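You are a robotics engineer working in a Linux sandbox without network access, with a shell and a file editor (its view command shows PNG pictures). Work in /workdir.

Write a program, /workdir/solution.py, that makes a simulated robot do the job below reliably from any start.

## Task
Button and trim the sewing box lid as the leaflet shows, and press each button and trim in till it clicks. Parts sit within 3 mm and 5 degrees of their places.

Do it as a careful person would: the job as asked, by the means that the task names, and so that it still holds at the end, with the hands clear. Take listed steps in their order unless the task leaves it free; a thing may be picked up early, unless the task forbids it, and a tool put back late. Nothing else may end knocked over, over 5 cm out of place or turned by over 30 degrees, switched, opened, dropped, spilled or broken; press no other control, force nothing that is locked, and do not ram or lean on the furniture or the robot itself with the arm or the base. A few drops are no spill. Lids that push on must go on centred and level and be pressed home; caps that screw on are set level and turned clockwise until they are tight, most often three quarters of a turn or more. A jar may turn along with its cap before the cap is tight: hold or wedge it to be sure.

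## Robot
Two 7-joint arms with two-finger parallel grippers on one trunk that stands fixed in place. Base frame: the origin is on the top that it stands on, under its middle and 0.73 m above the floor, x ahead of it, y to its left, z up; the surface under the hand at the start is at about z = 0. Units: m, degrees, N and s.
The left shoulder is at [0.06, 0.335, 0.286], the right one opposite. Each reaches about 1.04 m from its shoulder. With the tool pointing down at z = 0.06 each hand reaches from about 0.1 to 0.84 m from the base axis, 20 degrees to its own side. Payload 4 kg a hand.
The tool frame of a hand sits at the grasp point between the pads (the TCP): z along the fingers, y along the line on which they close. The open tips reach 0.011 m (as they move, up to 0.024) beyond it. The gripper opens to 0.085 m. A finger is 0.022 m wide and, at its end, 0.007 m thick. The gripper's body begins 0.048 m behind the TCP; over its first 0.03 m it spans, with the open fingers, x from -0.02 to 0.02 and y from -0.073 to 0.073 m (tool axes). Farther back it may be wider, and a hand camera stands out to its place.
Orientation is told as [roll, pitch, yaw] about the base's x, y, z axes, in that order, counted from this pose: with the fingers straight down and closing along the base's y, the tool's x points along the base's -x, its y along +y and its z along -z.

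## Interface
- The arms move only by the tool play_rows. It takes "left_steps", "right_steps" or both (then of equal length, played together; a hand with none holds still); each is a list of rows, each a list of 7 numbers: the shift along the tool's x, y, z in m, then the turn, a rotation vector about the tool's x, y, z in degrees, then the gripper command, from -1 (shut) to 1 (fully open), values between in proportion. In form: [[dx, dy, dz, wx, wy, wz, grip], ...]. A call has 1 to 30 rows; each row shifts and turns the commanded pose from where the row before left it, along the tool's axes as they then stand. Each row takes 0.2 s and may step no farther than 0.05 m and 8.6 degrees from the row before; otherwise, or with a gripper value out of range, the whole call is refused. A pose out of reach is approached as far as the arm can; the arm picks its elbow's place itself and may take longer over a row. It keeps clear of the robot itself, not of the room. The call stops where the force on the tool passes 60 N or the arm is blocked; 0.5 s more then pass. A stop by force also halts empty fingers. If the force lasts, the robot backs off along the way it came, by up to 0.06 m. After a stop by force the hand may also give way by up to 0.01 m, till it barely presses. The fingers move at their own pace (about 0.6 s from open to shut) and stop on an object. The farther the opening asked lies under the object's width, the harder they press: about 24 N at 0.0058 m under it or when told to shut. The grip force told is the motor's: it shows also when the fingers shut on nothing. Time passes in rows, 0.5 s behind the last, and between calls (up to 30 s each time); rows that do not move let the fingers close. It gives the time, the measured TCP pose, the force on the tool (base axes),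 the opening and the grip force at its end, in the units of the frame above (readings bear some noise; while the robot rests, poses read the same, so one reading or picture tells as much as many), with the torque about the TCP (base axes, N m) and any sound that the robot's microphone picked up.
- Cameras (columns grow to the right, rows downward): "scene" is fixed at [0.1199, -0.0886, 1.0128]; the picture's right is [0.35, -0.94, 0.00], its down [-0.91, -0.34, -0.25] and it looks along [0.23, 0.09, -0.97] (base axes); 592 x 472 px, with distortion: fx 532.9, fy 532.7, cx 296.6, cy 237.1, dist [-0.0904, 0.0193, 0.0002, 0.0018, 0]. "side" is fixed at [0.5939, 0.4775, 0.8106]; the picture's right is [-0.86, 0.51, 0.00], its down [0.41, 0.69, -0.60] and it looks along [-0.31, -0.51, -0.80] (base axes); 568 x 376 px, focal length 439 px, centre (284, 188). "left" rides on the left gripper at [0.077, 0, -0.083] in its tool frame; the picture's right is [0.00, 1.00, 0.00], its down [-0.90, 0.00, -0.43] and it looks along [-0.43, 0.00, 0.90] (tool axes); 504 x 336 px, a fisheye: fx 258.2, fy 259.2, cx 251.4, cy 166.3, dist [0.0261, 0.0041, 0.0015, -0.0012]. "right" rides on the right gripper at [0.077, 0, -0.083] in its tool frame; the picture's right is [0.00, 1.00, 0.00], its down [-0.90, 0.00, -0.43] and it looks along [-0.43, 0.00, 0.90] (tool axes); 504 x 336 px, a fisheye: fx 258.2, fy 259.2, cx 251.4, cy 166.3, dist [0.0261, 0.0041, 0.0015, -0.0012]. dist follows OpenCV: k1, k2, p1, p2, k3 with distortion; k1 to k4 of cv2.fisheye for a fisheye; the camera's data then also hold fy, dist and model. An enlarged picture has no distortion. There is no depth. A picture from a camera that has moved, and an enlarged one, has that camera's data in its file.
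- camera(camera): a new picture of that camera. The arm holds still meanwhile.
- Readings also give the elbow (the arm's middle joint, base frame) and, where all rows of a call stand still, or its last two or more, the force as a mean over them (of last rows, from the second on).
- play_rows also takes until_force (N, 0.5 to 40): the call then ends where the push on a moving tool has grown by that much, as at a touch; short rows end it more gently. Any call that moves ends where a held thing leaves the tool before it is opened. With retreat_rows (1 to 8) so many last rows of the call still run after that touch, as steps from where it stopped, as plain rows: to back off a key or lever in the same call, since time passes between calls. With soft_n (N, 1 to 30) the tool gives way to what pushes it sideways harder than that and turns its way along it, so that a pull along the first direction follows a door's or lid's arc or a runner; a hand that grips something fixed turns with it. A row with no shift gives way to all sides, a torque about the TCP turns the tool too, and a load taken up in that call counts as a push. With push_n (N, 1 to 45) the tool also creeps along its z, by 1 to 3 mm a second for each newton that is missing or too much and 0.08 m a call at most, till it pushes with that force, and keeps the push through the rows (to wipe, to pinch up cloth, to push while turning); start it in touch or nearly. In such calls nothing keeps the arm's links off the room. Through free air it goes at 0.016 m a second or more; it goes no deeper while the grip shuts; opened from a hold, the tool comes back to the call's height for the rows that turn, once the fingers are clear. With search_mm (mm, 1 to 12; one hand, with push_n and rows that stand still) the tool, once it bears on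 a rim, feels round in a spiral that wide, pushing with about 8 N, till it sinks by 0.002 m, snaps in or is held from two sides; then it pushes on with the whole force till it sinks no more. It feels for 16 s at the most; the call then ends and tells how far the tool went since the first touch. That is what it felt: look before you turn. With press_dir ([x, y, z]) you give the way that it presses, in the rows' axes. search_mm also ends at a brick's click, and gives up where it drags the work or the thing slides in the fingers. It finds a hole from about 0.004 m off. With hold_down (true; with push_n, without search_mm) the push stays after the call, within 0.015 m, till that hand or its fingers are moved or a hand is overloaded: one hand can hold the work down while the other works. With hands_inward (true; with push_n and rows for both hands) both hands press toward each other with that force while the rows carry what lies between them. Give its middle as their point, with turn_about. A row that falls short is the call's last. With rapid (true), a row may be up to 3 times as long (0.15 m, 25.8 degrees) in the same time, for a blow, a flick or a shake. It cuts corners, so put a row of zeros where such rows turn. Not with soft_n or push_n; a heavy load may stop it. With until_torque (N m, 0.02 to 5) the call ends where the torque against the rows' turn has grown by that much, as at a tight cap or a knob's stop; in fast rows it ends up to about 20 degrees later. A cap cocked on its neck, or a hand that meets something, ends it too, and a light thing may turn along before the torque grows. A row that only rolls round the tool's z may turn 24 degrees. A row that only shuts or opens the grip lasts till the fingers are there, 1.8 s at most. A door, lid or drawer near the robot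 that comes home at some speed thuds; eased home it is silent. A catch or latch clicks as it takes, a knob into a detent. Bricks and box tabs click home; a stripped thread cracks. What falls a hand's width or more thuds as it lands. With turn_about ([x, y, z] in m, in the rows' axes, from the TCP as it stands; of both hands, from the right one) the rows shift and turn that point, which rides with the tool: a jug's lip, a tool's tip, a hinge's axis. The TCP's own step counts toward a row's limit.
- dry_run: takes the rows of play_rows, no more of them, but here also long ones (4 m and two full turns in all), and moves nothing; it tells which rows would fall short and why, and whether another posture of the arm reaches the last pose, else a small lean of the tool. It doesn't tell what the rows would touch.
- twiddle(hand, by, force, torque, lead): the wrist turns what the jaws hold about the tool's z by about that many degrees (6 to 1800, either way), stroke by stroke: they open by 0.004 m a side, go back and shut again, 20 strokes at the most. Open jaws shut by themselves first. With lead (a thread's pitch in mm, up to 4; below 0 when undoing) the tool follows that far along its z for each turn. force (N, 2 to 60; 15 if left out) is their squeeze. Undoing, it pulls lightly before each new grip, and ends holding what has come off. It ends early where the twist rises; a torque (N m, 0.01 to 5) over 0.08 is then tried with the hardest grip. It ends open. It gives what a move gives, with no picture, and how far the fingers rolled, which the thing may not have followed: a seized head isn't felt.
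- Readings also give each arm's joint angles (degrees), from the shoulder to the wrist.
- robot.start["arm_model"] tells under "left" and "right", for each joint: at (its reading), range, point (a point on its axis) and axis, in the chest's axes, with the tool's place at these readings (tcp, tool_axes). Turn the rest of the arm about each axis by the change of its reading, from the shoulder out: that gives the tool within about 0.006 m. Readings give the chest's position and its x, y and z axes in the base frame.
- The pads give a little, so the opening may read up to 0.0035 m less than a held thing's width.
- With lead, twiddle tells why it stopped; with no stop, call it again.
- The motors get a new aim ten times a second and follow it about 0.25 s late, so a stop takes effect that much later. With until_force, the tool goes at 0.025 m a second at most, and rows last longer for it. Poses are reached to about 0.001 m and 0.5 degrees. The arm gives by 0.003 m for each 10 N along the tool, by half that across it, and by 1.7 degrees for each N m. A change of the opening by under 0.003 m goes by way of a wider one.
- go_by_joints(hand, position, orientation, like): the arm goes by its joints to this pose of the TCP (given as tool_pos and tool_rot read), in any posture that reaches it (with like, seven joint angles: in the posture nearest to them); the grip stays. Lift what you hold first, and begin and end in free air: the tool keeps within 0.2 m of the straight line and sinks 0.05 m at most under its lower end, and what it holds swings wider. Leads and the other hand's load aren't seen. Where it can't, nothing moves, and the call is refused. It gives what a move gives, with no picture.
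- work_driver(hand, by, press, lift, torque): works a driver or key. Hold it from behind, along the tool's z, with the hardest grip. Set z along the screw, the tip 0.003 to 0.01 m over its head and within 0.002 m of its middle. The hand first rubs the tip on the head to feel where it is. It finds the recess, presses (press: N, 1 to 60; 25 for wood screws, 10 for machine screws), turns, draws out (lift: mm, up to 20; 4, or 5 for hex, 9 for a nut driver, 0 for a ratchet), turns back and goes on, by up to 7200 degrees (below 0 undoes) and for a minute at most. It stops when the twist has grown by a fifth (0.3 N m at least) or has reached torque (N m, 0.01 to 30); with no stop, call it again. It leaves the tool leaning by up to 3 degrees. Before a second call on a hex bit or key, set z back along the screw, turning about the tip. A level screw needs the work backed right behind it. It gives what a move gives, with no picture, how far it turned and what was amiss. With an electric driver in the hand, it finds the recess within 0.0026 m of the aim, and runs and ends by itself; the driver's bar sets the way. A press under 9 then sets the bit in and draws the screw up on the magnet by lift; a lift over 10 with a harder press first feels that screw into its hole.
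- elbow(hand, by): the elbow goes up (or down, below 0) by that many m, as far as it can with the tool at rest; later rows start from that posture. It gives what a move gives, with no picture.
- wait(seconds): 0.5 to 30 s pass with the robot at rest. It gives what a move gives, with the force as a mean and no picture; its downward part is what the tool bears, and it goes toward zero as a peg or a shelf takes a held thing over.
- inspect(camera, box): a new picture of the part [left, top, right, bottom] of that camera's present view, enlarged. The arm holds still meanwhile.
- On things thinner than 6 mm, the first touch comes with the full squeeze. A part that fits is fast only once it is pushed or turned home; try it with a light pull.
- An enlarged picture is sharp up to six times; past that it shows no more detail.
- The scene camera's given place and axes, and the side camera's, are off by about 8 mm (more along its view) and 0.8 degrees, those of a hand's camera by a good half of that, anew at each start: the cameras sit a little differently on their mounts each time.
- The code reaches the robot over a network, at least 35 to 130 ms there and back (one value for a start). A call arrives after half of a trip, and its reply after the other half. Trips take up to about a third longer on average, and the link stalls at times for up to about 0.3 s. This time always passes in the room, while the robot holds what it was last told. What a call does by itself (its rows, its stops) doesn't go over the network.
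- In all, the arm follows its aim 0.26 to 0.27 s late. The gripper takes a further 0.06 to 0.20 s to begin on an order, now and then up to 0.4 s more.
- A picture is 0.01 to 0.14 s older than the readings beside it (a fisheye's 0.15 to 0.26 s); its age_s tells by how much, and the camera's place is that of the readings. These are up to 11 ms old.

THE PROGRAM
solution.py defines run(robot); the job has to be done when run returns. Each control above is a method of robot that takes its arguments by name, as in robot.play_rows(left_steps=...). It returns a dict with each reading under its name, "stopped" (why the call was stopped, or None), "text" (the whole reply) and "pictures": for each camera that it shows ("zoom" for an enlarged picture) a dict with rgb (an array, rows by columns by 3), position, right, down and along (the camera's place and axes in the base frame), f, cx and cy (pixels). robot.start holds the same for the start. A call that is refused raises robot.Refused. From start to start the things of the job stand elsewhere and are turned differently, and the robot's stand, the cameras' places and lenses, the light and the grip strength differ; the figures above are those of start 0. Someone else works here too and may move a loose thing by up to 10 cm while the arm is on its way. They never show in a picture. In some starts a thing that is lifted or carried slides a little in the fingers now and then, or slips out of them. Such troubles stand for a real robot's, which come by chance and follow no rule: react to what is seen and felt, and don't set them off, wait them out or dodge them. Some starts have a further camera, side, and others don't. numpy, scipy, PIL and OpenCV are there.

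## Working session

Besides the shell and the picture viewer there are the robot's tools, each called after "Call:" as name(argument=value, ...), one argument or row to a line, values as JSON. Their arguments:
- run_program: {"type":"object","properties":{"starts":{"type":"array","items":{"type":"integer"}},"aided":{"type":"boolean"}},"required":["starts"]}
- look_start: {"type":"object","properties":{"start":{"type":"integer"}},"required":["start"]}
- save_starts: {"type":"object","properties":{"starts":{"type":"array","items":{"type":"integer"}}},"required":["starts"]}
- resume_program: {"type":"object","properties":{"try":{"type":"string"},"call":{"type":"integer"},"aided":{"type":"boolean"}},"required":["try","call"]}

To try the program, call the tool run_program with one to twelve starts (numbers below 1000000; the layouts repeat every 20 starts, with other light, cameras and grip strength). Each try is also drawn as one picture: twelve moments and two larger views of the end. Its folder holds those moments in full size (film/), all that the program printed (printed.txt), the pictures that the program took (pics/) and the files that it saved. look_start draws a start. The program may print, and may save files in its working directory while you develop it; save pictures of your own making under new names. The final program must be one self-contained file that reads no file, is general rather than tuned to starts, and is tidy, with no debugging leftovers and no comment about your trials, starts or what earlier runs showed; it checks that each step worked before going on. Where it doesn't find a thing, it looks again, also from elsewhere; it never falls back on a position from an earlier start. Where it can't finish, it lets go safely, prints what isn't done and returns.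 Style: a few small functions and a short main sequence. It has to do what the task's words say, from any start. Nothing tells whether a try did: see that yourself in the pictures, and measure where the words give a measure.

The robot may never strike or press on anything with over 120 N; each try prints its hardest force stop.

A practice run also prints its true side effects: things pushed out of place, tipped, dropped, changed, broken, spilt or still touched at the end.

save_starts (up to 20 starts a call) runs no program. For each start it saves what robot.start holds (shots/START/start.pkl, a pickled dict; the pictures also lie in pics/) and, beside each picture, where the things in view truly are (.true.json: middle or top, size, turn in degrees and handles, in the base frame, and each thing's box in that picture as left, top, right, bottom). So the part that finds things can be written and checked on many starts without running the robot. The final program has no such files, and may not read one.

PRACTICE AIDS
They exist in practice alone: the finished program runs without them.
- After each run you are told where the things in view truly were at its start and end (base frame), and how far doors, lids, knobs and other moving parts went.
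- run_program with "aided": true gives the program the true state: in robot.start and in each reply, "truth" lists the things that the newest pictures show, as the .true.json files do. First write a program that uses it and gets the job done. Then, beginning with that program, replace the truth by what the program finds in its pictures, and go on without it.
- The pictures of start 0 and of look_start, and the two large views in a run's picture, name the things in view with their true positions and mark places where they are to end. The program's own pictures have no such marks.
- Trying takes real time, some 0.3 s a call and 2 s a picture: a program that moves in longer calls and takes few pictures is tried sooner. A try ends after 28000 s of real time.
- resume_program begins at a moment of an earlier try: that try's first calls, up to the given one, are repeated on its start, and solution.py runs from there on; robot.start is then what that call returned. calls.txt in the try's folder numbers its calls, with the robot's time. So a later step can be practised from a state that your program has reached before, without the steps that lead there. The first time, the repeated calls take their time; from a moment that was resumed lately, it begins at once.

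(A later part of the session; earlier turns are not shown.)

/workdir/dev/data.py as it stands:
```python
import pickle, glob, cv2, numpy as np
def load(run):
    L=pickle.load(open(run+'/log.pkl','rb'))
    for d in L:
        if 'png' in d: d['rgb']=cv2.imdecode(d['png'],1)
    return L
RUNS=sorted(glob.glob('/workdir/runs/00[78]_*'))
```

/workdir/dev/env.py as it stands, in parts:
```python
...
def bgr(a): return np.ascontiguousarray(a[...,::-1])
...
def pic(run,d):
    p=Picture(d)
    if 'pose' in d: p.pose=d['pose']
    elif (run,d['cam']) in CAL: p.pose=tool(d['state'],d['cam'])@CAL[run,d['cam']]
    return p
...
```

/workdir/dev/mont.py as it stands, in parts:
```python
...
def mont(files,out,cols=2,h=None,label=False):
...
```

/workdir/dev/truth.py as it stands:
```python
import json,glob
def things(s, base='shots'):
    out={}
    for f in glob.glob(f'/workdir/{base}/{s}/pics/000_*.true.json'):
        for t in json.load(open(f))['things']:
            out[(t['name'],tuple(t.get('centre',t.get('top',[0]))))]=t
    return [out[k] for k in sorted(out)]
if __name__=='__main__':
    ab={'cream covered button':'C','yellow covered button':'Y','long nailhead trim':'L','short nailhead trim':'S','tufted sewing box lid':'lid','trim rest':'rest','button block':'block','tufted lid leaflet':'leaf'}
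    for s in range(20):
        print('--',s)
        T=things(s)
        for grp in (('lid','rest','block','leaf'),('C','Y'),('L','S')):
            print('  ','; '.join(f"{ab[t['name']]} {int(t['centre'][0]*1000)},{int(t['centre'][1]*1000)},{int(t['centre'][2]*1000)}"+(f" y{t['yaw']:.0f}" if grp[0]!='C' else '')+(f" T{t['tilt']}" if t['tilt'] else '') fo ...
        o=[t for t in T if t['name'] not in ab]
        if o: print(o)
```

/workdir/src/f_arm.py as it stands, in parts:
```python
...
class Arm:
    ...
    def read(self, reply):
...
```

```bash
cd /workdir && cat src/h_*.py src/m_*.py
```

```text
# ---------------------------------------------------------------- handling parts

MAX_LEAN = 22  # the most that a part may lean in the fingers when it is put in
LYING = 58  # the lean of a button that lies on its rim and the tip of its pin


def lean_of(hold):
    return angle(hold[:3, 2], Z)


def trim_holds(kind):
    for roll, spin, along, deep in itertools.product(range(0, 360, 90), (0, 180), range(-50, 51, 10), (True, False)):
        width, height = kind.size[[2, 1] if roll % 180 else [1, 2]]
        middle = shift([along * MM, 0, TIP + (2 * MM - height / 2 if deep else height / 2 - 4.5 * MM)])
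        cost = (2.5 + abs(abs(along) - 40) / 80 if roll else abs(along) / 25) + 2 * (not deep)
        yield cost, middle @ turn(Z * spin) @ turn(X * roll) @ shift(Z * kind.size[2] / 2), width


def button_holds(kind):
    leans = (*range(-120, 121, 10), 170, 180, 190)
    for spin, depth, lean in itertools.product(range(0, 360, 15), (4, 2.5, -1.5), leans):
        by_pin = lean > 120
        if depth > 0 or lean == 0:
            cost = 2.5 + abs(lean - 180) / 30 if by_pin else abs(lean) / 50 + 2 * (abs(lean) > MAX_LEAN)
            hold = shift(Z * (TIP - depth * MM)) @ turn(Y * lean) @ turn(Z * spin)
            yield cost + (4 - depth) / 4, hold @ shift(Z * (-8 if by_pin else 5) * MM), 4 * MM if by_pin else kind.size[1]


def holds(kind):
    """Ways to hold a part: (cost, its pose in the tool frame, its width between the fingers)."""
    return button_holds(kind) if kind.is_button else trim_holds(kind)


def above(pose):
    """Where the hand waits before it goes down to the pose."""
    way = Z - pose[:3, 2]
    return shift(way / way[2] * max(95 * MM - pose[2, 3], 35 * MM)) @ pose


def hazard(bench, ground, pose, opening):
    """A cost for having the hand down at the pose; infinite where it does not fit."""
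    fingers, body = apply(pose, finger_points(opening)), apply(pose, HAND_BODY)
    over_lid = apply(inv(bench.lid), fingers)
    if (fingers[:, 2] - lid_heights(bench.seats, over_lid)).min() < 0.5 * MM or body[:, 2].min() < 15 * MM:
        return np.inf
    free = clearance(np.vstack([fingers, body, apply(above(pose), HAND_BODY)]), bench.obstacles)
    if free < 6 * MM:
        return np.inf
    return ground.risk(np.vstack([fingers, body])) + max(0, 1.5 - free / (20 * MM)) + angle(pose[:3, 2], -Z) / 80


def upright(pose):
    return shift(pose[:3, 3]) @ turn(Z * yaw_of(-pose[:, 0])) @ DOWN


def placings(bench, arm, kind, hold):
    """(seat, tool pose) for the open seats that the arm reaches with a part held so."""
    for seat, spin in itertools.product(bench.open_seats(), range(0, 360, 90 if kind.is_button else 180)):
        pose = bench.lid @ seat.pose @ turn(Z * spin) @ inv(hold)
        if seat.kind is kind and arm.effort(pose, above(pose), upright(pose)) < np.inf and arm.room(above(pose)) > 0:
            yield seat, pose


def grasps(bench, kind, part, ground):
    """(cost, arm, tool pose, the part's width, opening) for the ways to pick the part up."""
    for (cost, hold, width), gap in itertools.product(holds(kind), (9 * MM, 5 * MM)):
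        pose = part @ inv(hold)
        cost += hazard(bench, ground, pose, width + gap) + 5 * MM / gap if angle(pose[:3, 2], -Z) < 56 else np.inf
        for arm in bench.arms if cost < np.inf else ():
            effort = arm.effort(pose, above(pose)) / 400 + 0.5 * arm.is_parked
            if effort < np.inf:
                useless = lean_of(hold) < MAX_LEAN and not any(placings(bench, arm, kind, hold))
                yield cost + effort + 4 * useless, arm, pose, width, width + gap


def likeness(pose, other):
    return np.exp(-(norm((pose - other)[:3, 3]) / (25 * MM)) ** 2 - (norm(rotvec(inv(other) @ pose)) / 40) ** 2)


def follow(arms, kind, pose):
    """How well the part matches near the pose where it is thought to be, and its pose there."""
    middle = kind.middle(pose)
    outlines = [Outline(arm.zoom(middle, kind.size[0] / 2 + 20 * MM), kind, middle) for arm in arms]
    return refine(outlines, pose, (4, 3, 3, 2, 1.5, 1, 0.7, 0.5, 0.5))


def grip(arm, kind, part, width):
    arm.jaws(0)
    if abs(arm.width - width) > 3.5 * MM:
        arm.jaws(max(arm.width, width) + 6 * MM)
        raise Setback(f"the fingers did not get the {kind.name}")
    arm.kind, arm.hold = kind, inv(arm.pose) @ part
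    arm.hold[1, 3] -= kind.middle(arm.hold)[1]


def let_go(arm, gap):
    arm.jaws(arm.width + gap)
    arm.kind = None


def pick(bench, kind, part, ground):
    """Picks up the part; returns the arm that holds it."""
    options = cheapest_first(grasps(bench, kind, part, ground))
    for _ in options[:8]:
        _, arm, pose, width, opening = min(
            options, key=lambda grasp: grasp[0] + sum(likeness(grasp[2], failed) for failed in bench.failed_grasps))
        bench.failed_grasps.append(pose)
        bench.other(arm).park()
        arm.jaws(opening)
        with suppress(Blocked):
            arm.travel(above(pose))
            arm.check_reach(pose)
            match, seen = follow([arm], kind, part)
            if match < kind.least_match / 2 or angle(kind.middle(seen) - arm.eye, kind.middle(part) - arm.eye) > 1:
                raise Setback(f"the {kind.name} is not where it was")
            arm.settle(pose, step=2.5 * MM, until_force=4)
            if norm((arm.pose - pose)[:3, 3]) > 3 * MM:
                raise Setback(f"the fingers met something on their way to the {kind.name}")
            grip(arm, kind, part, width)
            arm.rise()
            bench.failed_grasps.pop()
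            return arm
    raise Setback(f"the {kind.name} cannot be reached")


def resting_places(bench, arm, area, ground):
    """(cost, tool pose) for ways to lay the held part down with room to take it up again from behind."""
    kind, hold = arm.kind, arm.hold
    attitude = DOWN @ turn(-Y * np.clip(lean_of(hold) - LYING, -45, 45) * np.copysign(kind.is_button, hold[0, 2]))
    lowest = apply(attitude, np.vstack([finger_points(arm.width), apply(hold, kind.extremes)]))[:, 2].min()
    attitude = shift([*-kind.middle(attitude @ hold)[:2], 0.7 * MM - lowest]) @ attitude
    margin = rings([(r, r / 4) for r in range(0, 71, 10)], 24)
    for spot, yaw in itertools.product(area + grid(range(-75, 76, 25), range(-100, 101, 25), [0]), range(0, 360, 30)):
        pose = flat(*spot[:2], yaw) @ attitude
        again = (shift(spot + 14 * MM * Z) @ turn(Z * (yaw_of((pose @ hold)[:, 2]) + 180)) @ DOWN
                 @ turn(Y * 45) @ shift(-21 * MM * Z))
        effort = arm.effort(pose, above(pose), again, above(again)) / 400
        if effort < np.inf:
            under = apply(pose @ hold, np.linspace(kind.tips[0], kind.tips[-1], 3)) * [1, 1, 0]
            crowding = ground.risk((under[:, None] + margin).reshape(-1, 3))
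            crowding += max(0, 1.5 - clearance(apply(again, -WRIST * Z[None]), bench.obstacles) / 0.15)
            yield effort + crowding + sum(hazard(bench, ground, p, 32 * MM) for p in (pose, again)), pose


def lay_down(bench, arm):
    """Lays the held part on bare table, a button so that it can be taken by its head; returns where."""
    options = []
    for aside in (-0.08, 0.08, -0.24):
        area = np.array([bench.lid[0, 3] / 2, aside * arm.mirror[1, 1], 0])
        picture = arm.look(area, 0.17, distances=(0.38, 0.44))
        options += resting_places(bench, arm, area, Ground(picture, area)) if picture else []
        if any(cost < 2.5 for cost, _ in options):
            break
    for _, pose in cheapest_first(options)[:30]:
        with suppress(Blocked):
            arm.travel(above(pose))
            arm.check_reach(pose)
            arm.settle(pose, step=2.5 * MM, until_force=3)
            let_go(arm, 9 * MM)
            arm.line(above(pose), step=8 * MM)
            return apply(pose, TIP * Z)
    raise Setback("there is no bare place on the table")


def hand_over(bench, giver):
    """Passes a part that is held the wrong way round to the other hand, which it returns."""
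    def back(pose):
        return pose @ shift(-70 * MM * Z)

    kind, taker, options = giver.kind, bench.other(giver), []
    straight = [(cost + 4 * (not any(placings(bench, taker, kind, hold))), hold, width)
                for cost, hold, width in holds(kind)
                if lean_of(hold) < 1 and (kind.is_button or abs((inv(hold) - inv(giver.hold))[0, 3]) > 37 * MM)]
    for lean, roll in itertools.product((45, 90), range(0, 360, 90)):
        give = shift([0.39, 0, 0.22]) @ turn(-X * lean * giver.mirror[1, 1]) @ DOWN @ turn(Z * roll) @ shift(-TIP * Z)
        for cost, hold, width in straight:
            take = give @ giver.hold @ inv(hold)
            cost += (giver.effort(give, back(give)) + taker.effort(take, back(take))) / 400
            cost += 2 * kind.is_button * abs(take[:, 1] @ give[:, 1])  # crossed jaws set a button straight
            options.append((cost + angle(take[:3, 2], give[:3, 2] * [1, -1, 1]) / 20, give, hold, width))
    _, give, hold, width = min(options, key=lambda option: option[0])
    giver.travel(back(give))
    taker.jaws(width + 12 * MM)
    taker.travel(back(give @ giver.hold @ inv(hold)))
    giver.settle(give)
    expected = giver.pose @ giver.hold
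    _, part = follow([giver, taker], kind, expected)
    if kind.is_button:
        part = shift(kind.middle(part) - kind.middle(expected)) @ expected
    if taker.settle(part @ inv(hold), step=3 * MM, until_force=4):
        taker.line(back(taker.pose))
        raise Setback("the hands touched")
    try:
        grip(taker, kind, part, width)
        let_go(giver, 14 * MM)
    finally:
        for arm in (giver, taker):
            arm.line(back(arm.pose), step=10 * MM)
    giver.park()
    return taker


def push_in(arm, pose):
    """Lowers the held part toward its seated pose, feeling round for the holes if need be; tells if it went in."""
    def is_in():
        return -3 * MM < (arm.pose - pose)[2, 3] < pin * (1 if "snap" in arm.sounds else 0.7)

    pin, arm.sounds = arm.kind.tips[0, 2], ""
    arm.settle(shift((pin + 9 * MM) * Z) @ pose, step=4 * MM, until_force=4)
    short = 7 * MM if arm.kind.is_button else -6 * MM  # the fingers stay out of the pad's dimples
    arm.line(shift(short * Z) @ pose, step=1.2 * MM, until_force=7)
    if not is_in():
        arm.play([[0] * 6] * 2, push_n=8, search_mm=6, press_dir=(-pose[2, :3]).tolist())
    return is_in()


def insert(bench, arm):
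    """Sets the held part's pins into the holes of an open seat, lets go and returns that seat."""
    def cost(placing):
        seat, pose = placing
        return tried.count(seat) + arm.effort(pose) / 2000 + norm(pose[:3, 3] - apply(other.mirror, SHOULDER))

    other, tried = bench.other(arm), []
    for attempt in range(3):
        if attempt:
            arm.rise()
            bench.measure_lid(other)
            other.park()
        for seat, pose in sorted(placings(bench, arm, arm.kind, arm.hold), key=cost)[:1]:
            tried.append(seat)
            arm.travel(shift(42 * MM * Z) @ pose @ shift(25 * MM * Y))
            if (bench.sees_hole(arm, seat) or attempt) and push_in(arm, pose):
                let_go(arm, 9 * MM if arm.pose[2, 3] - TIP > PAD[2] else 4.5 * MM)
                arm.line(arm.pose @ shift(-26 * MM * Z), step=6 * MM)
                return seat
    raise Setback(f"the {arm.kind.name} does not go in")


def press_home(bench, arm, seat):
    """Presses on the part over each pin with shut fingers, till it has clicked and sits at its depth."""
    ridge = np.linspace(*apply(bench.lid, seat.holes[[0, -1]]), 11) + (seat.kind.size[2] + TIP) * Z
    tops = [shift(point - arm.pose[:3, 3]) @ upright(arm.pose) for point in ridge]
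    tops = [top for top in tops if arm.effort(top) < np.inf] or [tops[5]]
    arm.jaws(0)
    for force in (8, 20):
        proud = 0
        for top in (tops[0], tops[-1])[:len(seat.holes)]:
            arm.settle(shift(14 * MM * Z) @ top)
            arm.line(shift(-9 * MM * Z) @ top, step=1 * MM, until_force=force)
            proud = max(proud, abs((arm.pose - top)[2, 3]))
            arm.line(shift(14 * MM * Z) @ top)
        if proud > 4 * MM or proud < 2 * MM and "snap" in arm.sounds:
            break
    arm.rise()
    if proud > 1 * MM and "snap" not in arm.sounds:
        raise Setback(f"the {seat.kind.name} has not clicked home")
    seat.done = True


def go_over(bench, seat):
    """Brings an empty hand over the seat and returns that arm."""
    _, hold, _ = cheapest_first(holds(seat.kind))[0]
    options = [(arm.effort(pose), arm, pose) for arm in bench.arms
               for target, pose in placings(bench, arm, seat.kind, hold) if target is seat]
    for _, arm, pose in cheapest_first(options):
        with suppress(Blocked):
            bench.other(arm).park()
            arm.travel(above(pose))
            arm.sounds = ""
            return arm
    raise Setback(f"the {seat.kind.name} cannot be reached")


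def free_hands(bench):
    """Lifts the hands clear and lays down what they hold."""
    for arm in bench.arms:
        with suppress(Setback):
            arm.rise()
    for arm in bench.arms:
        with suppress(Setback):
            if arm.kind:
                bench.other(arm).park()
                lay_down(bench, arm)
        arm.rise()


# ---------------------------------------------------------------- the job

def fit(bench, kind, place):
    """Takes the part at or near the place, turns it pins down, puts it in and presses it home."""
    for _ in range(4):
        part, ground = bench.examine(kind, place)
        for seat in bench.seats_holding(kind, part):
            if seat.kind is kind:
                return press_home(bench, go_over(bench, seat), seat)
        arm = pick(bench, kind, part, ground)
        if lean_of(arm.hold) > (150 if kind.is_button else MAX_LEAN):
            arm = hand_over(bench, arm)
        if lean_of(arm.hold) < MAX_LEAN:
            return press_home(bench, arm, insert(bench, arm))
        place = lay_down(bench, arm)
    raise Setback(f"the {kind.name} cannot be turned the right way up")


def do_step(bench, step):
    """Fits all parts of one step of the leaflet."""
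    kind, places, setbacks = step[0].kind, [], 0
    bench.false_leads, bench.failed_grasps = [], []
    while wanted := sum(not seat.done for seat in step):
        places = places or bench.survey(kind)[:wanted + len(bench.false_leads) // 2]
        if not places or setbacks > 24 or any(arm.kind for arm in bench.arms):
            raise Setback(f"no further {kind.name} could be fitted")
        place = places.pop(0)
        try:
            fit(bench, kind, place)
        except Setback as setback:
            print(f"Looking again: {setback}.")
            setbacks += 1
            if isinstance(setback, NotFound):
                bench.false_leads.append(place)
            else:
                free_hands(bench)
                places = [apply(arm.pose, TIP * Z) for arm in bench.arms if not arm.is_parked][:1]


def run(robot):
    steps = leaflet_steps()
    bench = Bench(robot, [seat for step in steps for seat in step])
    try:
        bench.get_ready()
        for step in steps:
            do_step(bench, step)
    except Setback as setback:
        print(f"Stopped: {setback}.")
    bench.park()
    missing = [seat.kind.name for seat in bench.open_seats()]
    print(f"Not done: {', '.join(missing)}." if missing else "All buttons and trims are pressed home.")
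```

```bash
cd /workdir
cat dev/rec.py; cat dev/odd.py; cat dev/env.py; cat dev/ed.py; ls runs/014_start49; python3 dev/odd.py '014_start49' | head -60
```

```text
# ---- development recorder
import pickle, time, sys, traceback
np.set_printoptions(suppress=True,precision=1,linewidth=200)
LOG=[]; TRACE=open('trace.txt','w',buffering=1); R=None; BENCH=None
NAMES={YELLOW:'yellow covered button',CREAM:'cream covered button',LONG:'long nailhead trim',SHORT:'short nailhead trim'}
def say(*a): print(f'[{R.n} {R.last.get("time_s",0):.0f}s]',*a,file=TRACE)
class Rec:
    def __init__(s,r): s._r=r; s.start=r.start; s.Refused=r.Refused; s.truth=r.start.get('truth'); s.last=r.start; s.n=0
    def __getattr__(s,name):
        def f(**k):
            s.n+=1
            try: out=getattr(s._r,name)(**k)
            except s.Refused as e:
                say('   REFUSED',name,str(e)[:40],np.array(k.get('position',0))*1000,np.array(k.get('orientation',0)),k.get('hand')); raise
            if 'left_tool_pos' in out: s.last=out
            if out.get('truth'): s.truth=out['truth']
            h='left' if 'left_steps' in k or k.get('hand')=='left' else 'right'
            if out.get('stopped') or out.get('heard'): say('   ',h,'stop:',str(out.get('stopped')).replace('the force on the tool changed by as much','force').replace('stopped ','')[:34],'| heard',out.get('heard'),np.array(out[h+'_tool_pos'])*1000,'F',out[h+'_ft_force'],'w',out[h+'_gripper_width'])
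            if name=='dry_run' and 'every row is in reach' not in out['text']: say('   dry:',out['text'][:200])
            if 'search_mm' in k: say('   search:',out['stopped'])
            for key,p in (out.get('pictures') or {}).items():
                fr=sys._getframe(1); stack=[]
                while fr and len(stack)<14: stack.append(fr.f_code.co_name); fr=fr.f_back
                d=dict(p); d['png']=cv2.imencode('.png',d.pop('rgb'))[1]
                d.update(cam=k['camera'],tag='',call=s.n,stack=stack,truth=out.get('truth'),state={a:b for a,b in s.last.items() if a not in('pictures','truth','text','arm_model')})
                if BENCH:
                    cam=BENCH.scene if k['camera']=='scene' else BENCH.arms[k['camera']=='right'].camera
                    d['pose']=cam.view.pose.copy(); d['held']=[(a.name,a.kind.name,a.hold.copy()) for a in BENCH.arms if a.kind]; d['lid']=BENCH.lid; d['done']=[q.done for q in BENCH.seats]; d['obstacles']=list(BENCH.obstacles)
                LOG.append(d)
            return out
        return f
def against(kind,pose):
    c=apply(pose,Z*(.5 if kind.is_button else -.5)*MM); s=f'{c*1000} tilt {angle(pose[:3,2],-Z):.1f}'
    T=[t for t in R.truth or [] if t['name']==NAMES[kind]]
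    if T:
        t=min(T,key=lambda t:norm(c-t['centre'])); s+=f' err {(c-t["centre"])*1000} true tilt {t["tilt"]}'
    return s
def short(p): return f'{p[:3,3]*1000} lean {angle(p[:3,2],-Z):.0f} yaw {yaw_of(-p[:,0]):.0f}'
def trace(owner,name,show):
    g=owner[name] if isinstance(owner,dict) else getattr(owner,name)
    def w(*a,**k):
        try: r=g(*a,**k)
        except Setback as e:
            say(name,'SETBACK',e); raise
        try: s=show(r,*a)
        except Exception as e: s='trace Error '+repr(e)
        if str(s): say(name,s)
        return r
    if isinstance(owner,dict): owner[name]=w
    else: setattr(owner,name,w)
G=globals()
trace(G,'fit_part',lambda r,p,k,s:f'{k.name} n{len(p)} match {r[0]:.2f} '+against(k,r[1]))
trace(G,'follow',lambda r,arms,k,p,*_:f'match {r[0]:.2f} moved(tool) {(inv(arms[0].pose)@(r[1]-p))[:3,3]*1000} by {angle(r[1][:3,2],p[:3,2]):.1f} '+against(k,r[1]))
trace(G,'pick',lambda r,*a:f'{r.name} w {r.width*1000:.1f} lean in hand {lean_of(r.hold):.0f} at {r.hold[:3,3]*1000} '+short(r.pose))
trace(G,'push_in',lambda r,arm,p:f'{r} off {(arm.pose-p)[:3,3]*1000} {arm.sounds}')
trace(Bench,'sees_hole',lambda r,*a:r)
trace(Bench,'examine',lambda r,*a:'')
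trace(G,'lay_down',lambda r,*a:r*1000)
trace(G,'hand_over',lambda r,*a:f'{r.name} w {r.width*1000:.1f} at {r.hold[:3,3]*1000}')
trace(G,'insert',lambda r,b,arm,*a:f'{r.pose[:2,3]*1000} '+short(arm.pose))
trace(G,'press_home',lambda r,b,arm,s:f'DONE {s.kind.name} {arm.sounds}')
trace(Bench,'survey',lambda r,b,k:f'{k.name} {[(p[:2]*1000).astype(int).tolist() for p in r]}')
trace(Bench,'measure_lid',lambda r,b,*a:f'{b.lid[:2,3]*1000} {yaw_of(b.lid[:,0]):.2f}')
trace(Bench,'seek_leaflet',lambda r,b:[(np.array([-q[3]*1000,yaw_of(q)])) for q in b.obstacles[len(TRUNK)] if q[0]<-.5 or q[1]>.9])
_init=Bench.__init__
def init(self,*a):
    global BENCH
    _init(self,*a); BENCH=self
Bench.__init__=init
_run=run
def run(robot):
    global R
    R=Rec(robot)
    try: (G.get('main') or _run)(R)
    except Exception: say(traceback.format_exc()); print(traceback.format_exc()[-100:])
    finally: say('END cpu',time.process_time()); pickle.dump(LOG,open('log.pkl','wb'))
# notable lines of traces: python3 dev/odd.py 010_start4 [from to]
import sys,re,glob
runs=sorted(glob.glob('/workdir/runs/'+sys.argv[1]))
lo,hi=(int(sys.argv[2]),int(sys.argv[3])) if len(sys.argv)>2 else (0,-1)
for r in runs:
    print('==',r.split('/')[-1])
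    for l in open(r+'/trace.txt'):
        m=re.match(r'\[(\d+) ',l); n=int(m.group(1)) if m else -1
        l=re.sub(r'\s+',' ',l).replace('[ ','[').replace(' ]',']').replace(' hand)',')')
        if hi>0:
            if lo<=n<=hi: print(l[:230])
            continue
        odd=any(k in l for k in('SETBACK','REFUSED','dry:','search:','hand_over','lay_down','False','thud','Error','END')) or not m and 'File' in l
        if 'SETBACK' in l and l.split()[2]=='pick' and ('made out' in l or 'there' in l): odd=False
        e=re.search(r'err \[(.*?)\]',l)
        if 'fit_part' in l:
            t=float(re.search(r'tilt ([\d.]+)',l).group(1))
            odd|=t>6 or bool(e) and max(abs(float(x)) for x in e.group(1).split())>1.5
        if 'stop:' in l and 'force' not in l and 'stop: None' not in l: odd=True
        if odd: print(l[:200])
import sys, glob; sys.path.insert(0,'/workdir/dev')
for _f in sorted(glob.glob('/workdir/src/*.py')): exec(compile(open(_f).read(),_f,'exec'))
from data import *; from mont import mont
import truth as TR
np.set_printoptions(suppress=True,precision=2,linewidth=200)
def layout(run): return int(run.split('start')[-1])%20
def true_lid(run):
    t=[t for t in TR.things(layout(run)) if 'box lid' in t['name']][0]
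    return flat(*t['centre'][:2],t['yaw'])
def bgr(a): return np.ascontiguousarray(a[...,::-1])
def tool(st,n):
    p=shift(st[n+'_tool_pos']); p[:3,:3]=Rotation.from_euler('xyz',st[n+'_tool_rot'],degrees=True).as_matrix(); return p@DOWN
import os
CAL=pickle.load(open('/workdir/dev/cal.pkl','rb')) if os.path.exists('/workdir/dev/cal.pkl') else {}
def pic(run,d):
    p=Picture(d)
    if 'pose' in d: p.pose=d['pose']
    elif (run,d['cam']) in CAL: p.pose=tool(d['state'],d['cam'])@CAL[run,d['cam']]
    return p
KIND={'yellow covered button':YELLOW,'cream covered button':CREAM,'long nailhead trim':LONG,'short nailhead trim':SHORT}
def sub(f,a,b):
    s=open(f).read(); assert s.count(a)==1,(f,a,s.count(a))
    open(f,'w').write(s.replace(a,b))
def between(f,a,b,new):
    s=open(f).read(); assert s.count(a)==1,(f,a,s.count(a)); i=s.index(a); j=s.index(b,i+1) if b else len(s)
    open(f,'w').write(s[:i]+new+s[j:])
import glob
A,B,C,D,E,F,G,H,*_,M=sorted(glob.glob('/workdir/src/*.py'))
calls.txt
film
film.png
log.pkl
pics
printed.txt
solution.py
trace.txt
== 014_start49
[315 554s] fit_part cream button n3 match 0.40 [386.4 -31.4 10.5] tilt 89.7 err [0.4 -0.4 0.5] true tilt 90 
[333 597s] lay_down [176.9 4.2 7.8] 
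[345 617s] fit_part cream button n3 match 0.33 [173.1 1.9 8.2] tilt 58.7 err [0.1 -0.1 0.2] true tilt 58 
[485 907s] examine SETBACK there is no short trim at that place 
[535 986s] examine SETBACK there is no short trim at that place 
[587 1063s] examine SETBACK there is no short trim at that place 
[590 1065s] examine SETBACK there is no short trim at that place 
[648 1154s] examine SETBACK there is no short trim at that place 
[648 1154s] examine SETBACK there is no short trim at that place 
[651 1156s] examine SETBACK there is no short trim at that place 
[706 1240s] examine SETBACK there is no short trim at that place 
[709 1244s] examine SETBACK there is no short trim at that place 
[762 1325s] examine SETBACK there is no short trim at that place 
[762 1325s] examine SETBACK there is no short trim at that place 
[765 1328s] examine SETBACK there is no short trim at that place 
[818 1409s] examine SETBACK there is no short trim at that place 
[818 1409s] examine SETBACK there is no short trim at that place 
[821 1412s] examine SETBACK there is no short trim at that place 
[874 1493s] examine SETBACK there is no short trim at that place 
[874 1493s] examine SETBACK there is no short trim at that place 
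[877 1496s] examine SETBACK there is no short trim at that place 
[930 1578s] examine SETBACK there is no short trim at that place 
[930 1578s] examine SETBACK there is no short trim at that place 
[933 1581s] examine SETBACK there is no short trim at that place 
[986 1661s] examine SETBACK there is no short trim at that place 
[989 1663s] examine SETBACK there is no short trim at that place 
[989 1663s] examine SETBACK there is no short trim at that place 
[1042 1743s] examine SETBACK there is no short trim at that place 
[1043 1746s] END cpu 153.089024611 
```

```bash
cd /workdir && python3 dev/odd.py '014_start49' 440 540; sed -n '480,492p' runs/014_start49/calls.txt | cut -c1-200; python3 dev/odd.py '014_start52' | cut -c1-170 | head -50; python3 dev/odd.py '014_start59' | cut -c1-170| head -20
```

```text
== 014_start49
[443 821s] right stop: in row 19 (right): force as w | heard None [438.7 -267. 59.9] F [0.6, 0.1, 0.7] w 0.0 
[445 824s] press_home DONE long trim snap 
[448 827s] measure_lid [356.7 -175.6] 90.08 
[452 830s] survey short trim [[355, -386], [286, -476]] 
[460 846s] fit_part short trim n2 match 0.23 [354.5 -385.9 16.5] tilt 0.2 err [-0.5 0.1 -0.5] true tilt 0 
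[466 861s] follow match 0.25 moved(tool) [0.4 -0.3 -1.] by 3.1 [354.9 -385.7 17.5] tilt 3.1 err [-0.1 0.3 0.5] true tilt 0 
[469 870s] pick right w 14.0 lean in hand 0 at [-0.1 -0. 26.2] [355.1 -385.8 105.4] lean 0 yaw 178 
[472 874s] sees_hole True 
[474 882s] right stop: in row 21 (right): force as w | heard snap [355.9 -57.2 52.3] F [-0.6, -0.6, 0.8] w 0.014 
[474 882s] push_in True off [-0.7 0.4 0.1] snap 
[476 885s] insert [118. 0.] [356.4 -57.5 78.2] lean 0 yaw -180 
[479 892s] right stop: in row 19 (right): force as w | heard None [307.1 -56.7 60.] F [-0.4, 0.2, 0.6] w 0.0 
[482 900s] right stop: in row 19 (right): force as w | heard None [406.3 -58.6 60.] F [-1.1, 0.5, 0.2] w 0.0 
[484 903s] press_home DONE short trim snap 
[485 907s] examine SETBACK there is no short trim at that place 
[488 912s] measure_lid [357. -175.] 90.09 
[535 986s] survey short trim [[287, -481], [379, 212], [371, 258]] 
[535 986s] examine SETBACK there is no short trim at that place 
[538 990s] measure_lid [356.8 -174.9] 90.01 
480 893.4 s play_rows
481 895.5 s play_rows
482 899.9 s play_rows
483 901.0 s play_rows
484 902.8 s play_rows
485 907.0 s go_by_joints
486 911.2 s go_by_joints
487 912.2 s wait
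488 912.3 s inspect
489 915.7 s go_by_joints
490 915.8 s inspect
491 917.1 s inspect
492 918.3 s inspect
== 014_start52
[100 178s] pick SETBACK the yellow button is not where it was 
[115 194s] fit_part yellow button n3 match 0.55 [43.4 120.9 13.4] tilt 178.3 err [0.4 -0.1 -0.6] true tilt 180 
[145 255s] hand_over left w 21.3 at [0.4 -0. 25.6] 
[194 335s] insert SETBACK the yellow button slipped out of the fingers 
[195 336s] left stop: in row 1 (left): the held thi | heard None [355.4 -164.9 94.4] F [-0.6, 0.9, -0.3] w 0.0002 
[208 356s] fit_part yellow button n3 match 0.44 [330.9 -165.9 42.8] tilt 93.7 err [-0.1 0.1 -0.2] true tilt 92 
[228 402s] lay_down [153.5 180. 9.7] 
[239 417s] fit_part yellow button n3 match 0.51 [145.5 177.8 7.3] tilt 58.5 err [-0.5 -0.2 -0.7] true tilt 58 
[285 498s] fit_part yellow button n3 match 0.41 [299.5 -30.7 13.4] tilt 179.2 err [0.5 0.3 -0.6] true tilt 180 
[312 556s] hand_over left w 21.2 at [0.3 -0.1 25.3] 
[491 868s] examine SETBACK there is no long trim at that place 
[538 969s] examine SETBACK there is no long trim at that place 
[588 1056s] examine SETBACK there is no long trim at that place 
[591 1060s] examine SETBACK there is no long trim at that place 
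[640 1138s] examine SETBACK there is no long trim at that place 
[643 1144s] examine SETBACK there is no long trim at that place 
[657 1164s] REFUSED go_by_joints it found no way there; nothing moved [320.7 -553.7 314.4] [0. -0. -160.] right 
[657 1164s] survey SETBACK it found no way there; nothing moved 
[658 1170s] END cpu 98.959529818 
== 014_start59
[134 235s] pick SETBACK the yellow button is not where it was 
[193 326s] fit_part yellow button n3 match 0.42 [150.8 -66.1 10.9] tilt 90.7 err [-0.2 -0.1 -0.1] true tilt 90 
[213 366s] lay_down [151. -153.7 8.4] 
[224 377s] fit_part yellow button n3 match 0.50 [147.6 -151.5 8.] tilt 58.3 err [0.6 0.5 -0.] true tilt 58 
[375 644s] fit_part cream button n3 match 0.43 [159.6 33.5 7.8] tilt 55.9 err [-0.4 -0.5 -0.2] true tilt 58 
[412 717s] examine SETBACK there is no long trim at that place 
[501 887s] examine SETBACK there is no long trim at that place 
[547 960s] examine SETBACK there is no long trim at that place 
[550 964s] examine SETBACK there is no long trim at that place 
[596 1037s] examine SETBACK there is no long trim at that place 
[607 1053s] fit_part long trim n3 match 0.03 [446.1 -169.2 29.7] tilt 118.4 err [173.1 5.8 2.7] true tilt 0 
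[607 1053s] examine SETBACK what lies there is no loose long trim 
[618 1074s] fit_part long trim n3 match 0.05 [447.1 -188.2 7.9] tilt 114.5 err [174.1 -13.2 -19.1] true tilt 0 
[618 1074s] examine SETBACK what lies there is no loose long trim 
[667 1157s] examine SETBACK there is no long trim at that place 
[667 1157s] examine SETBACK there is no long trim at that place 
[678 1172s] fit_part long trim n3 match 0.05 [447. -163.2 7.7] tilt 114.5 err [174. 11.8 -19.3] true tilt 0 
[678 1172s] examine SETBACK what lies there is no loose long trim 
[689 1193s] fit_part long trim n3 match 0.05 [442.3 -165. 10.4] tilt 173.2 err [169.3 10. -16.6] true tilt 0 
```

```bash
cd /workdir && for s in 43 45 48 53 55; do python3 dev/odd.py "014_start$s" | cut -c1-170 | head -40; done; python3 dev/odd.py "014_start50" | cut -c1-170 | head -30
```

```text
== 014_start43
[133 244s] fit_part yellow button n3 match 0.52 [502.3 44.9 13.1] tilt 178.7 err [0.3 -0.1 -0.9] true tilt 180 
[158 299s] hand_over right w 20.9 at [0. 0. 25.1] 
[159 307s] right stop: (right): the held thing left | heard None [415.1 -168.7 144.8] F [0.2, 0.0, 0.0] w 0.0003 
[159 307s] insert SETBACK the yellow button slipped out of the fingers 
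[170 322s] fit_part yellow button n3 match -0.04 [392.2 -171.1 15.5] tilt 17.9 err [46.2 -32.1 -12.5] true tilt 0 
[170 322s] examine SETBACK what lies there is no loose yellow button 
[197 366s] pick SETBACK the fingers did not get the yellow button 
[214 393s] fit_part yellow button n3 match 0.55 [195.2 -52.8 13.8] tilt 178.4 err [0.2 0.2 -0.2] true tilt 180 
[241 450s] hand_over left w 21.1 at [-0.1 -0. 25.5] 
[277 510s] fit_part yellow button n3 match 0.36 [458. 183.7 11.1] tilt 89.2 err [0. -0.3 0.1] true tilt 90 
[295 558s] lay_down [174.4 -105. 8.1] 
[306 570s] fit_part yellow button n3 match 0.51 [168.6 -105.7 8.1] tilt 57.7 err [0.6 0.3 0.1] true tilt 58 
[431 801s] left stop: in row 9 (left): the held thi | heard None [552.6 45.7 105.3] F [-0.6, 0.3, -0.5] w 0.0001 
[431 801s] pick SETBACK the cream button slipped out of the fingers 
[549 1013s] right stop: in row 9 (right): the held th | heard None [364.8 -424.3 104.6] F [0.3, 0.4, 0.2] w 0.0001 
[549 1013s] pick SETBACK the long trim slipped out of the fingers 
[730 1350s] END cpu 112.064304408 
== 014_start45
[179 306s] fit_part yellow button n3 match 0.48 [433.3 -22.7 11.6] tilt 97.4 err [0.3 -0.7 0.6] true tilt 96 
[185 320s] pick SETBACK the fingers met something on their way to the yellow button 
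[197 335s] fit_part yellow button n3 match 0.48 [433.2 -22.4 11.7] tilt 96.9 err [0.2 -0.4 0.7] true tilt 96 
[203 352s] pick SETBACK the fingers met something on their way to the yellow button 
[215 367s] fit_part yellow button n3 match 0.48 [433.4 -22.2 11.6] tilt 96.4 err [0.4 -0.2 0.6] true tilt 96 
[228 390s] REFUSED go_by_joints it found no way there; nothing moved [112.3 130. 95.] [-0. 42. 180.] right 
[236 408s] lay_down [179.2 104.3 9.4] 
[247 423s] fit_part yellow button n3 match 0.50 [171.8 108.8 7.9] tilt 57.4 err [-0.2 -0.2 -0.1] true tilt 57 
[403 701s] fit_part cream button n3 match 0.48 [384.6 -8.1 18.6] tilt 7.2 err [-0.4 -0.1 -0.4] true tilt 8 
[612 1088s] END cpu 89.456819556 
== 014_start48
[206 346s] fit_part cream button n3 match 0.46 [346.1 182.5 13.4] tilt 178.7 err [0.1 -0.5 -0.6] true tilt 180 
[233 405s] hand_over right w 20.9 at [-0.8 0.1 25.3] 
[479 856s] right stop: in row 2 (right): it sank and | heard snap [356.2 -7.1 51.5] F [-0.2, -0.1, -0.1] w 0.0141 
[479 856s] search: stopped in row 2 (right): it sank and bears again, or is held from two sides; the commanded pose is now the measured one 
[529 952s] END cpu 80.647567141 
== 014_start53
[177 297s] fit_part yellow button n3 match 0.53 [386.8 261.4 12.5] tilt 16.1 err [0.8 0.4 -0.5] true tilt 17 
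[437 768s] right stop: in row 7 (right): the held th | heard None [379.5 -248.9 91.7] F [-0.6, 0.1, -0.2] w 0.0 
[437 768s] pick SETBACK the long trim slipped out of the fingers 
[574 1037s] END cpu 82.250293104 
== 014_start55
[325 585s] examine SETBACK there is no cream button at that place 
[386 676s] fit_part cream button n3 match -0.03 [539.5 339.3 10.3] tilt 90.5 err [225.5 344.3 -17.7] true tilt 0 
[386 676s] examine SETBACK what lies there is no loose cream button 
[397 696s] examine SETBACK there is no cream button at that place 
[620 1120s] END cpu 87.351424342 
== 014_start50
[146 256s] pick SETBACK the fingers did not get the yellow button 
[203 357s] fit_part yellow button n3 match 0.40 [116.8 145.8 10.7] tilt 88.6 err [-0.2 -0.2 -0.3] true tilt 90 
[216 387s] right stop: (right): the held thing left | heard thud [177.1 100.4 153.6] F [0.6, 0.3, 0.1] w 0.0002 
[216 387s] lay_down SETBACK the yellow button slipped out of the fingers 
[231 410s] fit_part yellow button n3 match 0.50 [188.2 57.3 13.8] tilt 178.8 err [0.2 -0.7 -0.2] true tilt 180 
[259 471s] hand_over right w 20.7 at [-0.3 0. 24.4] 
[407 738s] fit_part cream button n3 match 0.41 [408.5 -31.4 10.4] tilt 89.0 err [0.5 -0.4 0.4] true tilt 90 
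[407 738s] pick SETBACK the cream button cannot be reached 
[423 767s] fit_part cream button n3 match 0.40 [408.7 -31.5 10.8] tilt 88.7 err [0.7 -0.5 0.8] true tilt 90 
[423 767s] pick SETBACK the cream button cannot be reached 
[439 797s] fit_part cream button n3 match 0.42 [408.6 -31.6 10.9] tilt 89.0 err [0.6 -0.6 0.9] true tilt 90 
[439 797s] pick SETBACK the cream button cannot be reached 
[455 827s] fit_part cream button n3 match 0.41 [408.6 -31.6 10.7] tilt 88.7 err [0.6 -0.6 0.7] true tilt 90 
[455 827s] pick SETBACK the cream button cannot be reached 
[471 857s] fit_part cream button n3 match 0.39 [408.6 -31.4 10.9] tilt 89.5 err [0.6 -0.4 0.9] true tilt 90 
[471 857s] pick SETBACK the cream button cannot be reached 
[487 886s] fit_part cream button n3 match 0.39 [408.6 -31.5 10.9] tilt 88.8 err [0.6 -0.5 0.9] true tilt 90 
[487 886s] pick SETBACK the cream button cannot be reached 
[503 917s] fit_part cream button n3 match 0.40 [408.4 -31.5 10.4] tilt 88.7 err [0.4 -0.5 0.4] true tilt 90 
[503 917s] pick SETBACK the cream button cannot be reached 
[519 947s] fit_part cream button n3 match 0.42 [408.4 -31.6 10.9] tilt 88.8 err [0.4 -0.6 0.9] true tilt 90 
[519 947s] pick SETBACK the cream button cannot be reached 
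[535 977s] fit_part cream button n3 match 0.35 [408.4 -31.8 10.4] tilt 88.6 err [0.4 -0.8 0.4] true tilt 90 
[535 977s] pick SETBACK the cream button cannot be reached 
[551 1007s] fit_part cream button n3 match 0.39 [408.5 -31.4 10.6] tilt 89.1 err [0.5 -0.4 0.6] true tilt 90 
[551 1007s] pick SETBACK the cream button cannot be reached 
[567 1037s] fit_part cream button n3 match 0.38 [408.5 -31.5 10.3] tilt 88.5 err [0.5 -0.5 0.3] true tilt 90 
[567 1037s] pick SETBACK the cream button cannot be reached 
[583 1067s] fit_part cream button n3 match 0.41 [408.4 -31.5 10.6] tilt 88.9 err [0.4 -0.5 0.6] true tilt 90 
```

```bash
cd /workdir && cat dev/cases.py; cat dev/t_case.py; cat dev/mont.py; cat > dev/v1.py <<'E'
exec(open('/workdir/dev/env.py').read())
run,lo,hi=sys.argv[1],int(sys.argv[2]),int(sys.argv[3])
L=[d for d in load('/workdir/runs/'+run) if lo<=d['call']<=hi]
print([(d['call'],d['cam']) for d in L])
ims=[bgr(pic('',d).rgb) for d in L]
cv2.imwrite('/workdir/dev/a.png',mont(ims,int(sys.argv[4]) if len(sys.argv)>4 else 2,int(sys.argv[5]) if len(sys.argv)>5 else 450))
E
python3 dev/v1.py 014_start50 395 407
```

```text
# collects examine cases (pictures, kind, sighting, truth) from run logs into dev/cases/*.pkl
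exec(open('/workdir/dev/env.py').read())
import re
os.makedirs('/workdir/dev/cases',exist_ok=True)
NAMES={v.name:k for k,v in KIND.items()}
for run in sorted(glob.glob('/workdir/runs/'+sys.argv[1])):
    L=pickle.load(open(run+'/log.pkl','rb'))
    for l in open(run+'/trace.txt'):
        m=re.match(r'\[(\d+) \S+ fit_part (\w+ \w+) n(\d)',l)
        if not m: continue
        call,kn,n=int(m[1]),m[2],int(m[3]); kind=KIND[NAMES[kn]]
        V=[d for d in L if d['call']<=call and 'examine' in d['stack']][-n-1:]
        P=[pic('',dict(d,rgb=cv2.imdecode(d['png'],1))) for d in V]
        p=P[1]; ray=p.pose[:3,:3]@np.r_[(np.array(p.rgb.shape[1::-1])/2-p.centre)/p.focal,1]; c=p.eye+ray*(.02-p.eye[2])/ray[2]
        S=sightings(P[0],kind,c,0.05)
        if not S: continue
        s=min(S,key=lambda f:norm(f[1][:3,3]-c))[1]
        T=[t for t in V[1]['truth'] or [] if t['name']==NAMES[kn] and norm(t['centre'][:2]-s[:2,3])<.02]
        pickle.dump(dict(views=V,kind=NAMES[kn],sighting=s,truth=T[0] if T else None),open(f'/workdir/dev/cases/{run.split("/")[-1]}_{call}.pkl','wb'))
exec(open('/workdir/dev/env.py').read())
import time, multiprocessing as mp
cv2.setNumThreads(1)
def get(f):
    c=pickle.load(open(f,'rb')); return c,[pic('',dict(d,rgb=cv2.imdecode(d['png'],1))) for d in c['views']],KIND[c['kind']]
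def draw(P,kind,pose):
    out=[]
    for p in P:
        im=bgr(p.rgb).copy()
        for q in p.project(Outline(p,kind,kind.middle(pose)).visible(pose)[0]): cv2.circle(im,tuple(int(v) for v in q.round()),1,(255,0,255),-1)
        out.append(im)
    return out
def one(f):
    c,P,kind=get(f); t0=time.time(); m,pose=fit_part(P[1:],kind,c['sighting']); t=c['truth']
    ce=apply(pose,Z*(.5 if kind.is_button else -.5)*MM); tilt=angle(pose[:3,2],-Z)
    e=(ce-t['centre'])*1000 if t else None
    ok=(abs(e).max()<2 and abs(tilt-t['tilt'])<6 and m>kind.least_match) if t else m<kind.least_match
    return ok,kind.is_button,bool(t),m,f'{f.split("/")[-1][:-4]} {kind.name} match {m:.2f} tilt {tilt:.0f} true {t and t["tilt"]} err {e.round(1) if t else None} {time.time()-t0:.1f}s',time.time()-t0,pose
if __name__=='__main__':
    F=sorted(sum((glob.glob(f'/workdir/dev/cases/{a}.pkl') for a in sys.argv[1:]),[]))
    R=mp.Pool(2).map(one,F,1); ims=[]
    for f,r in zip(F,R):
        if not r[0] or len(F)<8:
            print('ok ' if r[0] else 'BAD',r[4])
            if len(ims)<12: c,P,kind=get(f); ims+=draw(P[1:],kind,r[6])
    if ims: mont(ims,'/workdir/dev/a.png',6 if len(ims)>6 else 3,260 if len(ims)>6 else 360)
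    for b in (True,False): print('button' if b else 'trim','true lowest',np.sort([r[3] for r in R if r[1]==b and r[2] and r[0]])[:4],'false highest',np.sort([r[3] for r in R if r[1]==b and not r[2]])[-3:],'time',round(np.mean([r[5] for r in R if r[1]==b] or [0]),1))
    print(sum(r[0] for r in R),'of',len(R))
import sys, cv2, numpy as np
def mont(files,out,cols=2,h=None,label=False):
    ims=[cv2.imread(f) if isinstance(f,str) else f for f in files]
    if h: ims=[cv2.resize(i,(int(i.shape[1]*h/i.shape[0]),h),interpolation=cv2.INTER_AREA if h<i.shape[0] else cv2.INTER_CUBIC) for i in ims]
    H=max(i.shape[0] for i in ims);W=max(i.shape[1] for i in ims)
    rows=(len(ims)+cols-1)//cols
    M=np.zeros((rows*H,cols*W,3),np.uint8)
    for k,i in enumerate(ims):
        M[k//cols*H:k//cols*H+i.shape[0],k%cols*W:k%cols*W+i.shape[1]]=i
        if label and isinstance(files[k],str): cv2.putText(M,files[k].split('/')[-1][:-4],(k%cols*W+3,k//cols*H+14),0,0.5,(0,0,255),1)
    cv2.imwrite(out,M)
if __name__=='__main__':
    mont(sys.argv[4:],sys.argv[1],int(sys.argv[2]),int(sys.argv[3]),True)
[(395, 'scene'), (396, 'scene'), (399, 'right'), (401, 'right'), (404, 'right'), (407, 'right')]Traceback (most recent call last):
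  File "/workdir/dev/v1.py", line 6, in <module>
    cv2.imwrite('/workdir/dev/a.png',mont(ims,int(sys.argv[4]) if len(sys.argv)>4 else 2,int(sys.argv[5]) if len(sys.argv)>5 else 450))
                                     ~~~~^^^^^^^^^^^^^^^^^^^^^^^^^^^^^^^^^^^^^^^^^^^^^^^^^^^^^^^^^^^^^^^^^^^^^^^^^^^^^^^^^^^^^^^^^^^^^
  File "/workdir/dev/mont.py", line 11, in mont
    cv2.imwrite(out,M)
    ~~~~~~~~~~~^^^^^^^
cv2.error: OpenCV(4.12.0) :-1: error: (-5:Bad argument) in function 'imwrite'
> Overload resolution failed:
>  - Expected 'filename' to be a str or path-like object
>  - Expected 'filename' to be a str or path-like object
```

```bash
cd /workdir && cat > dev/v1.py <<'E'
# python3 dev/v1.py RUN lo hi [cols h] -> dev/a.png
exec(open('/workdir/dev/env.py').read())
run,lo,hi=sys.argv[1],int(sys.argv[2]),int(sys.argv[3])
L=[d for d in load('/workdir/runs/'+run) if lo<=d['call']<=hi]
print([(d['call'],d['cam']) for d in L])
ims=[bgr(pic('',d).rgb) for d in L]
mont(ims,'/workdir/dev/a.png',int(sys.argv[4]) if len(sys.argv)>4 else 2,int(sys.argv[5]) if len(sys.argv)>5 else 450)
E
python3 dev/v1.py 014_start50 399 407
```

```text
[(399, 'right'), (401, 'right'), (404, 'right'), (407, 'right')]
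```

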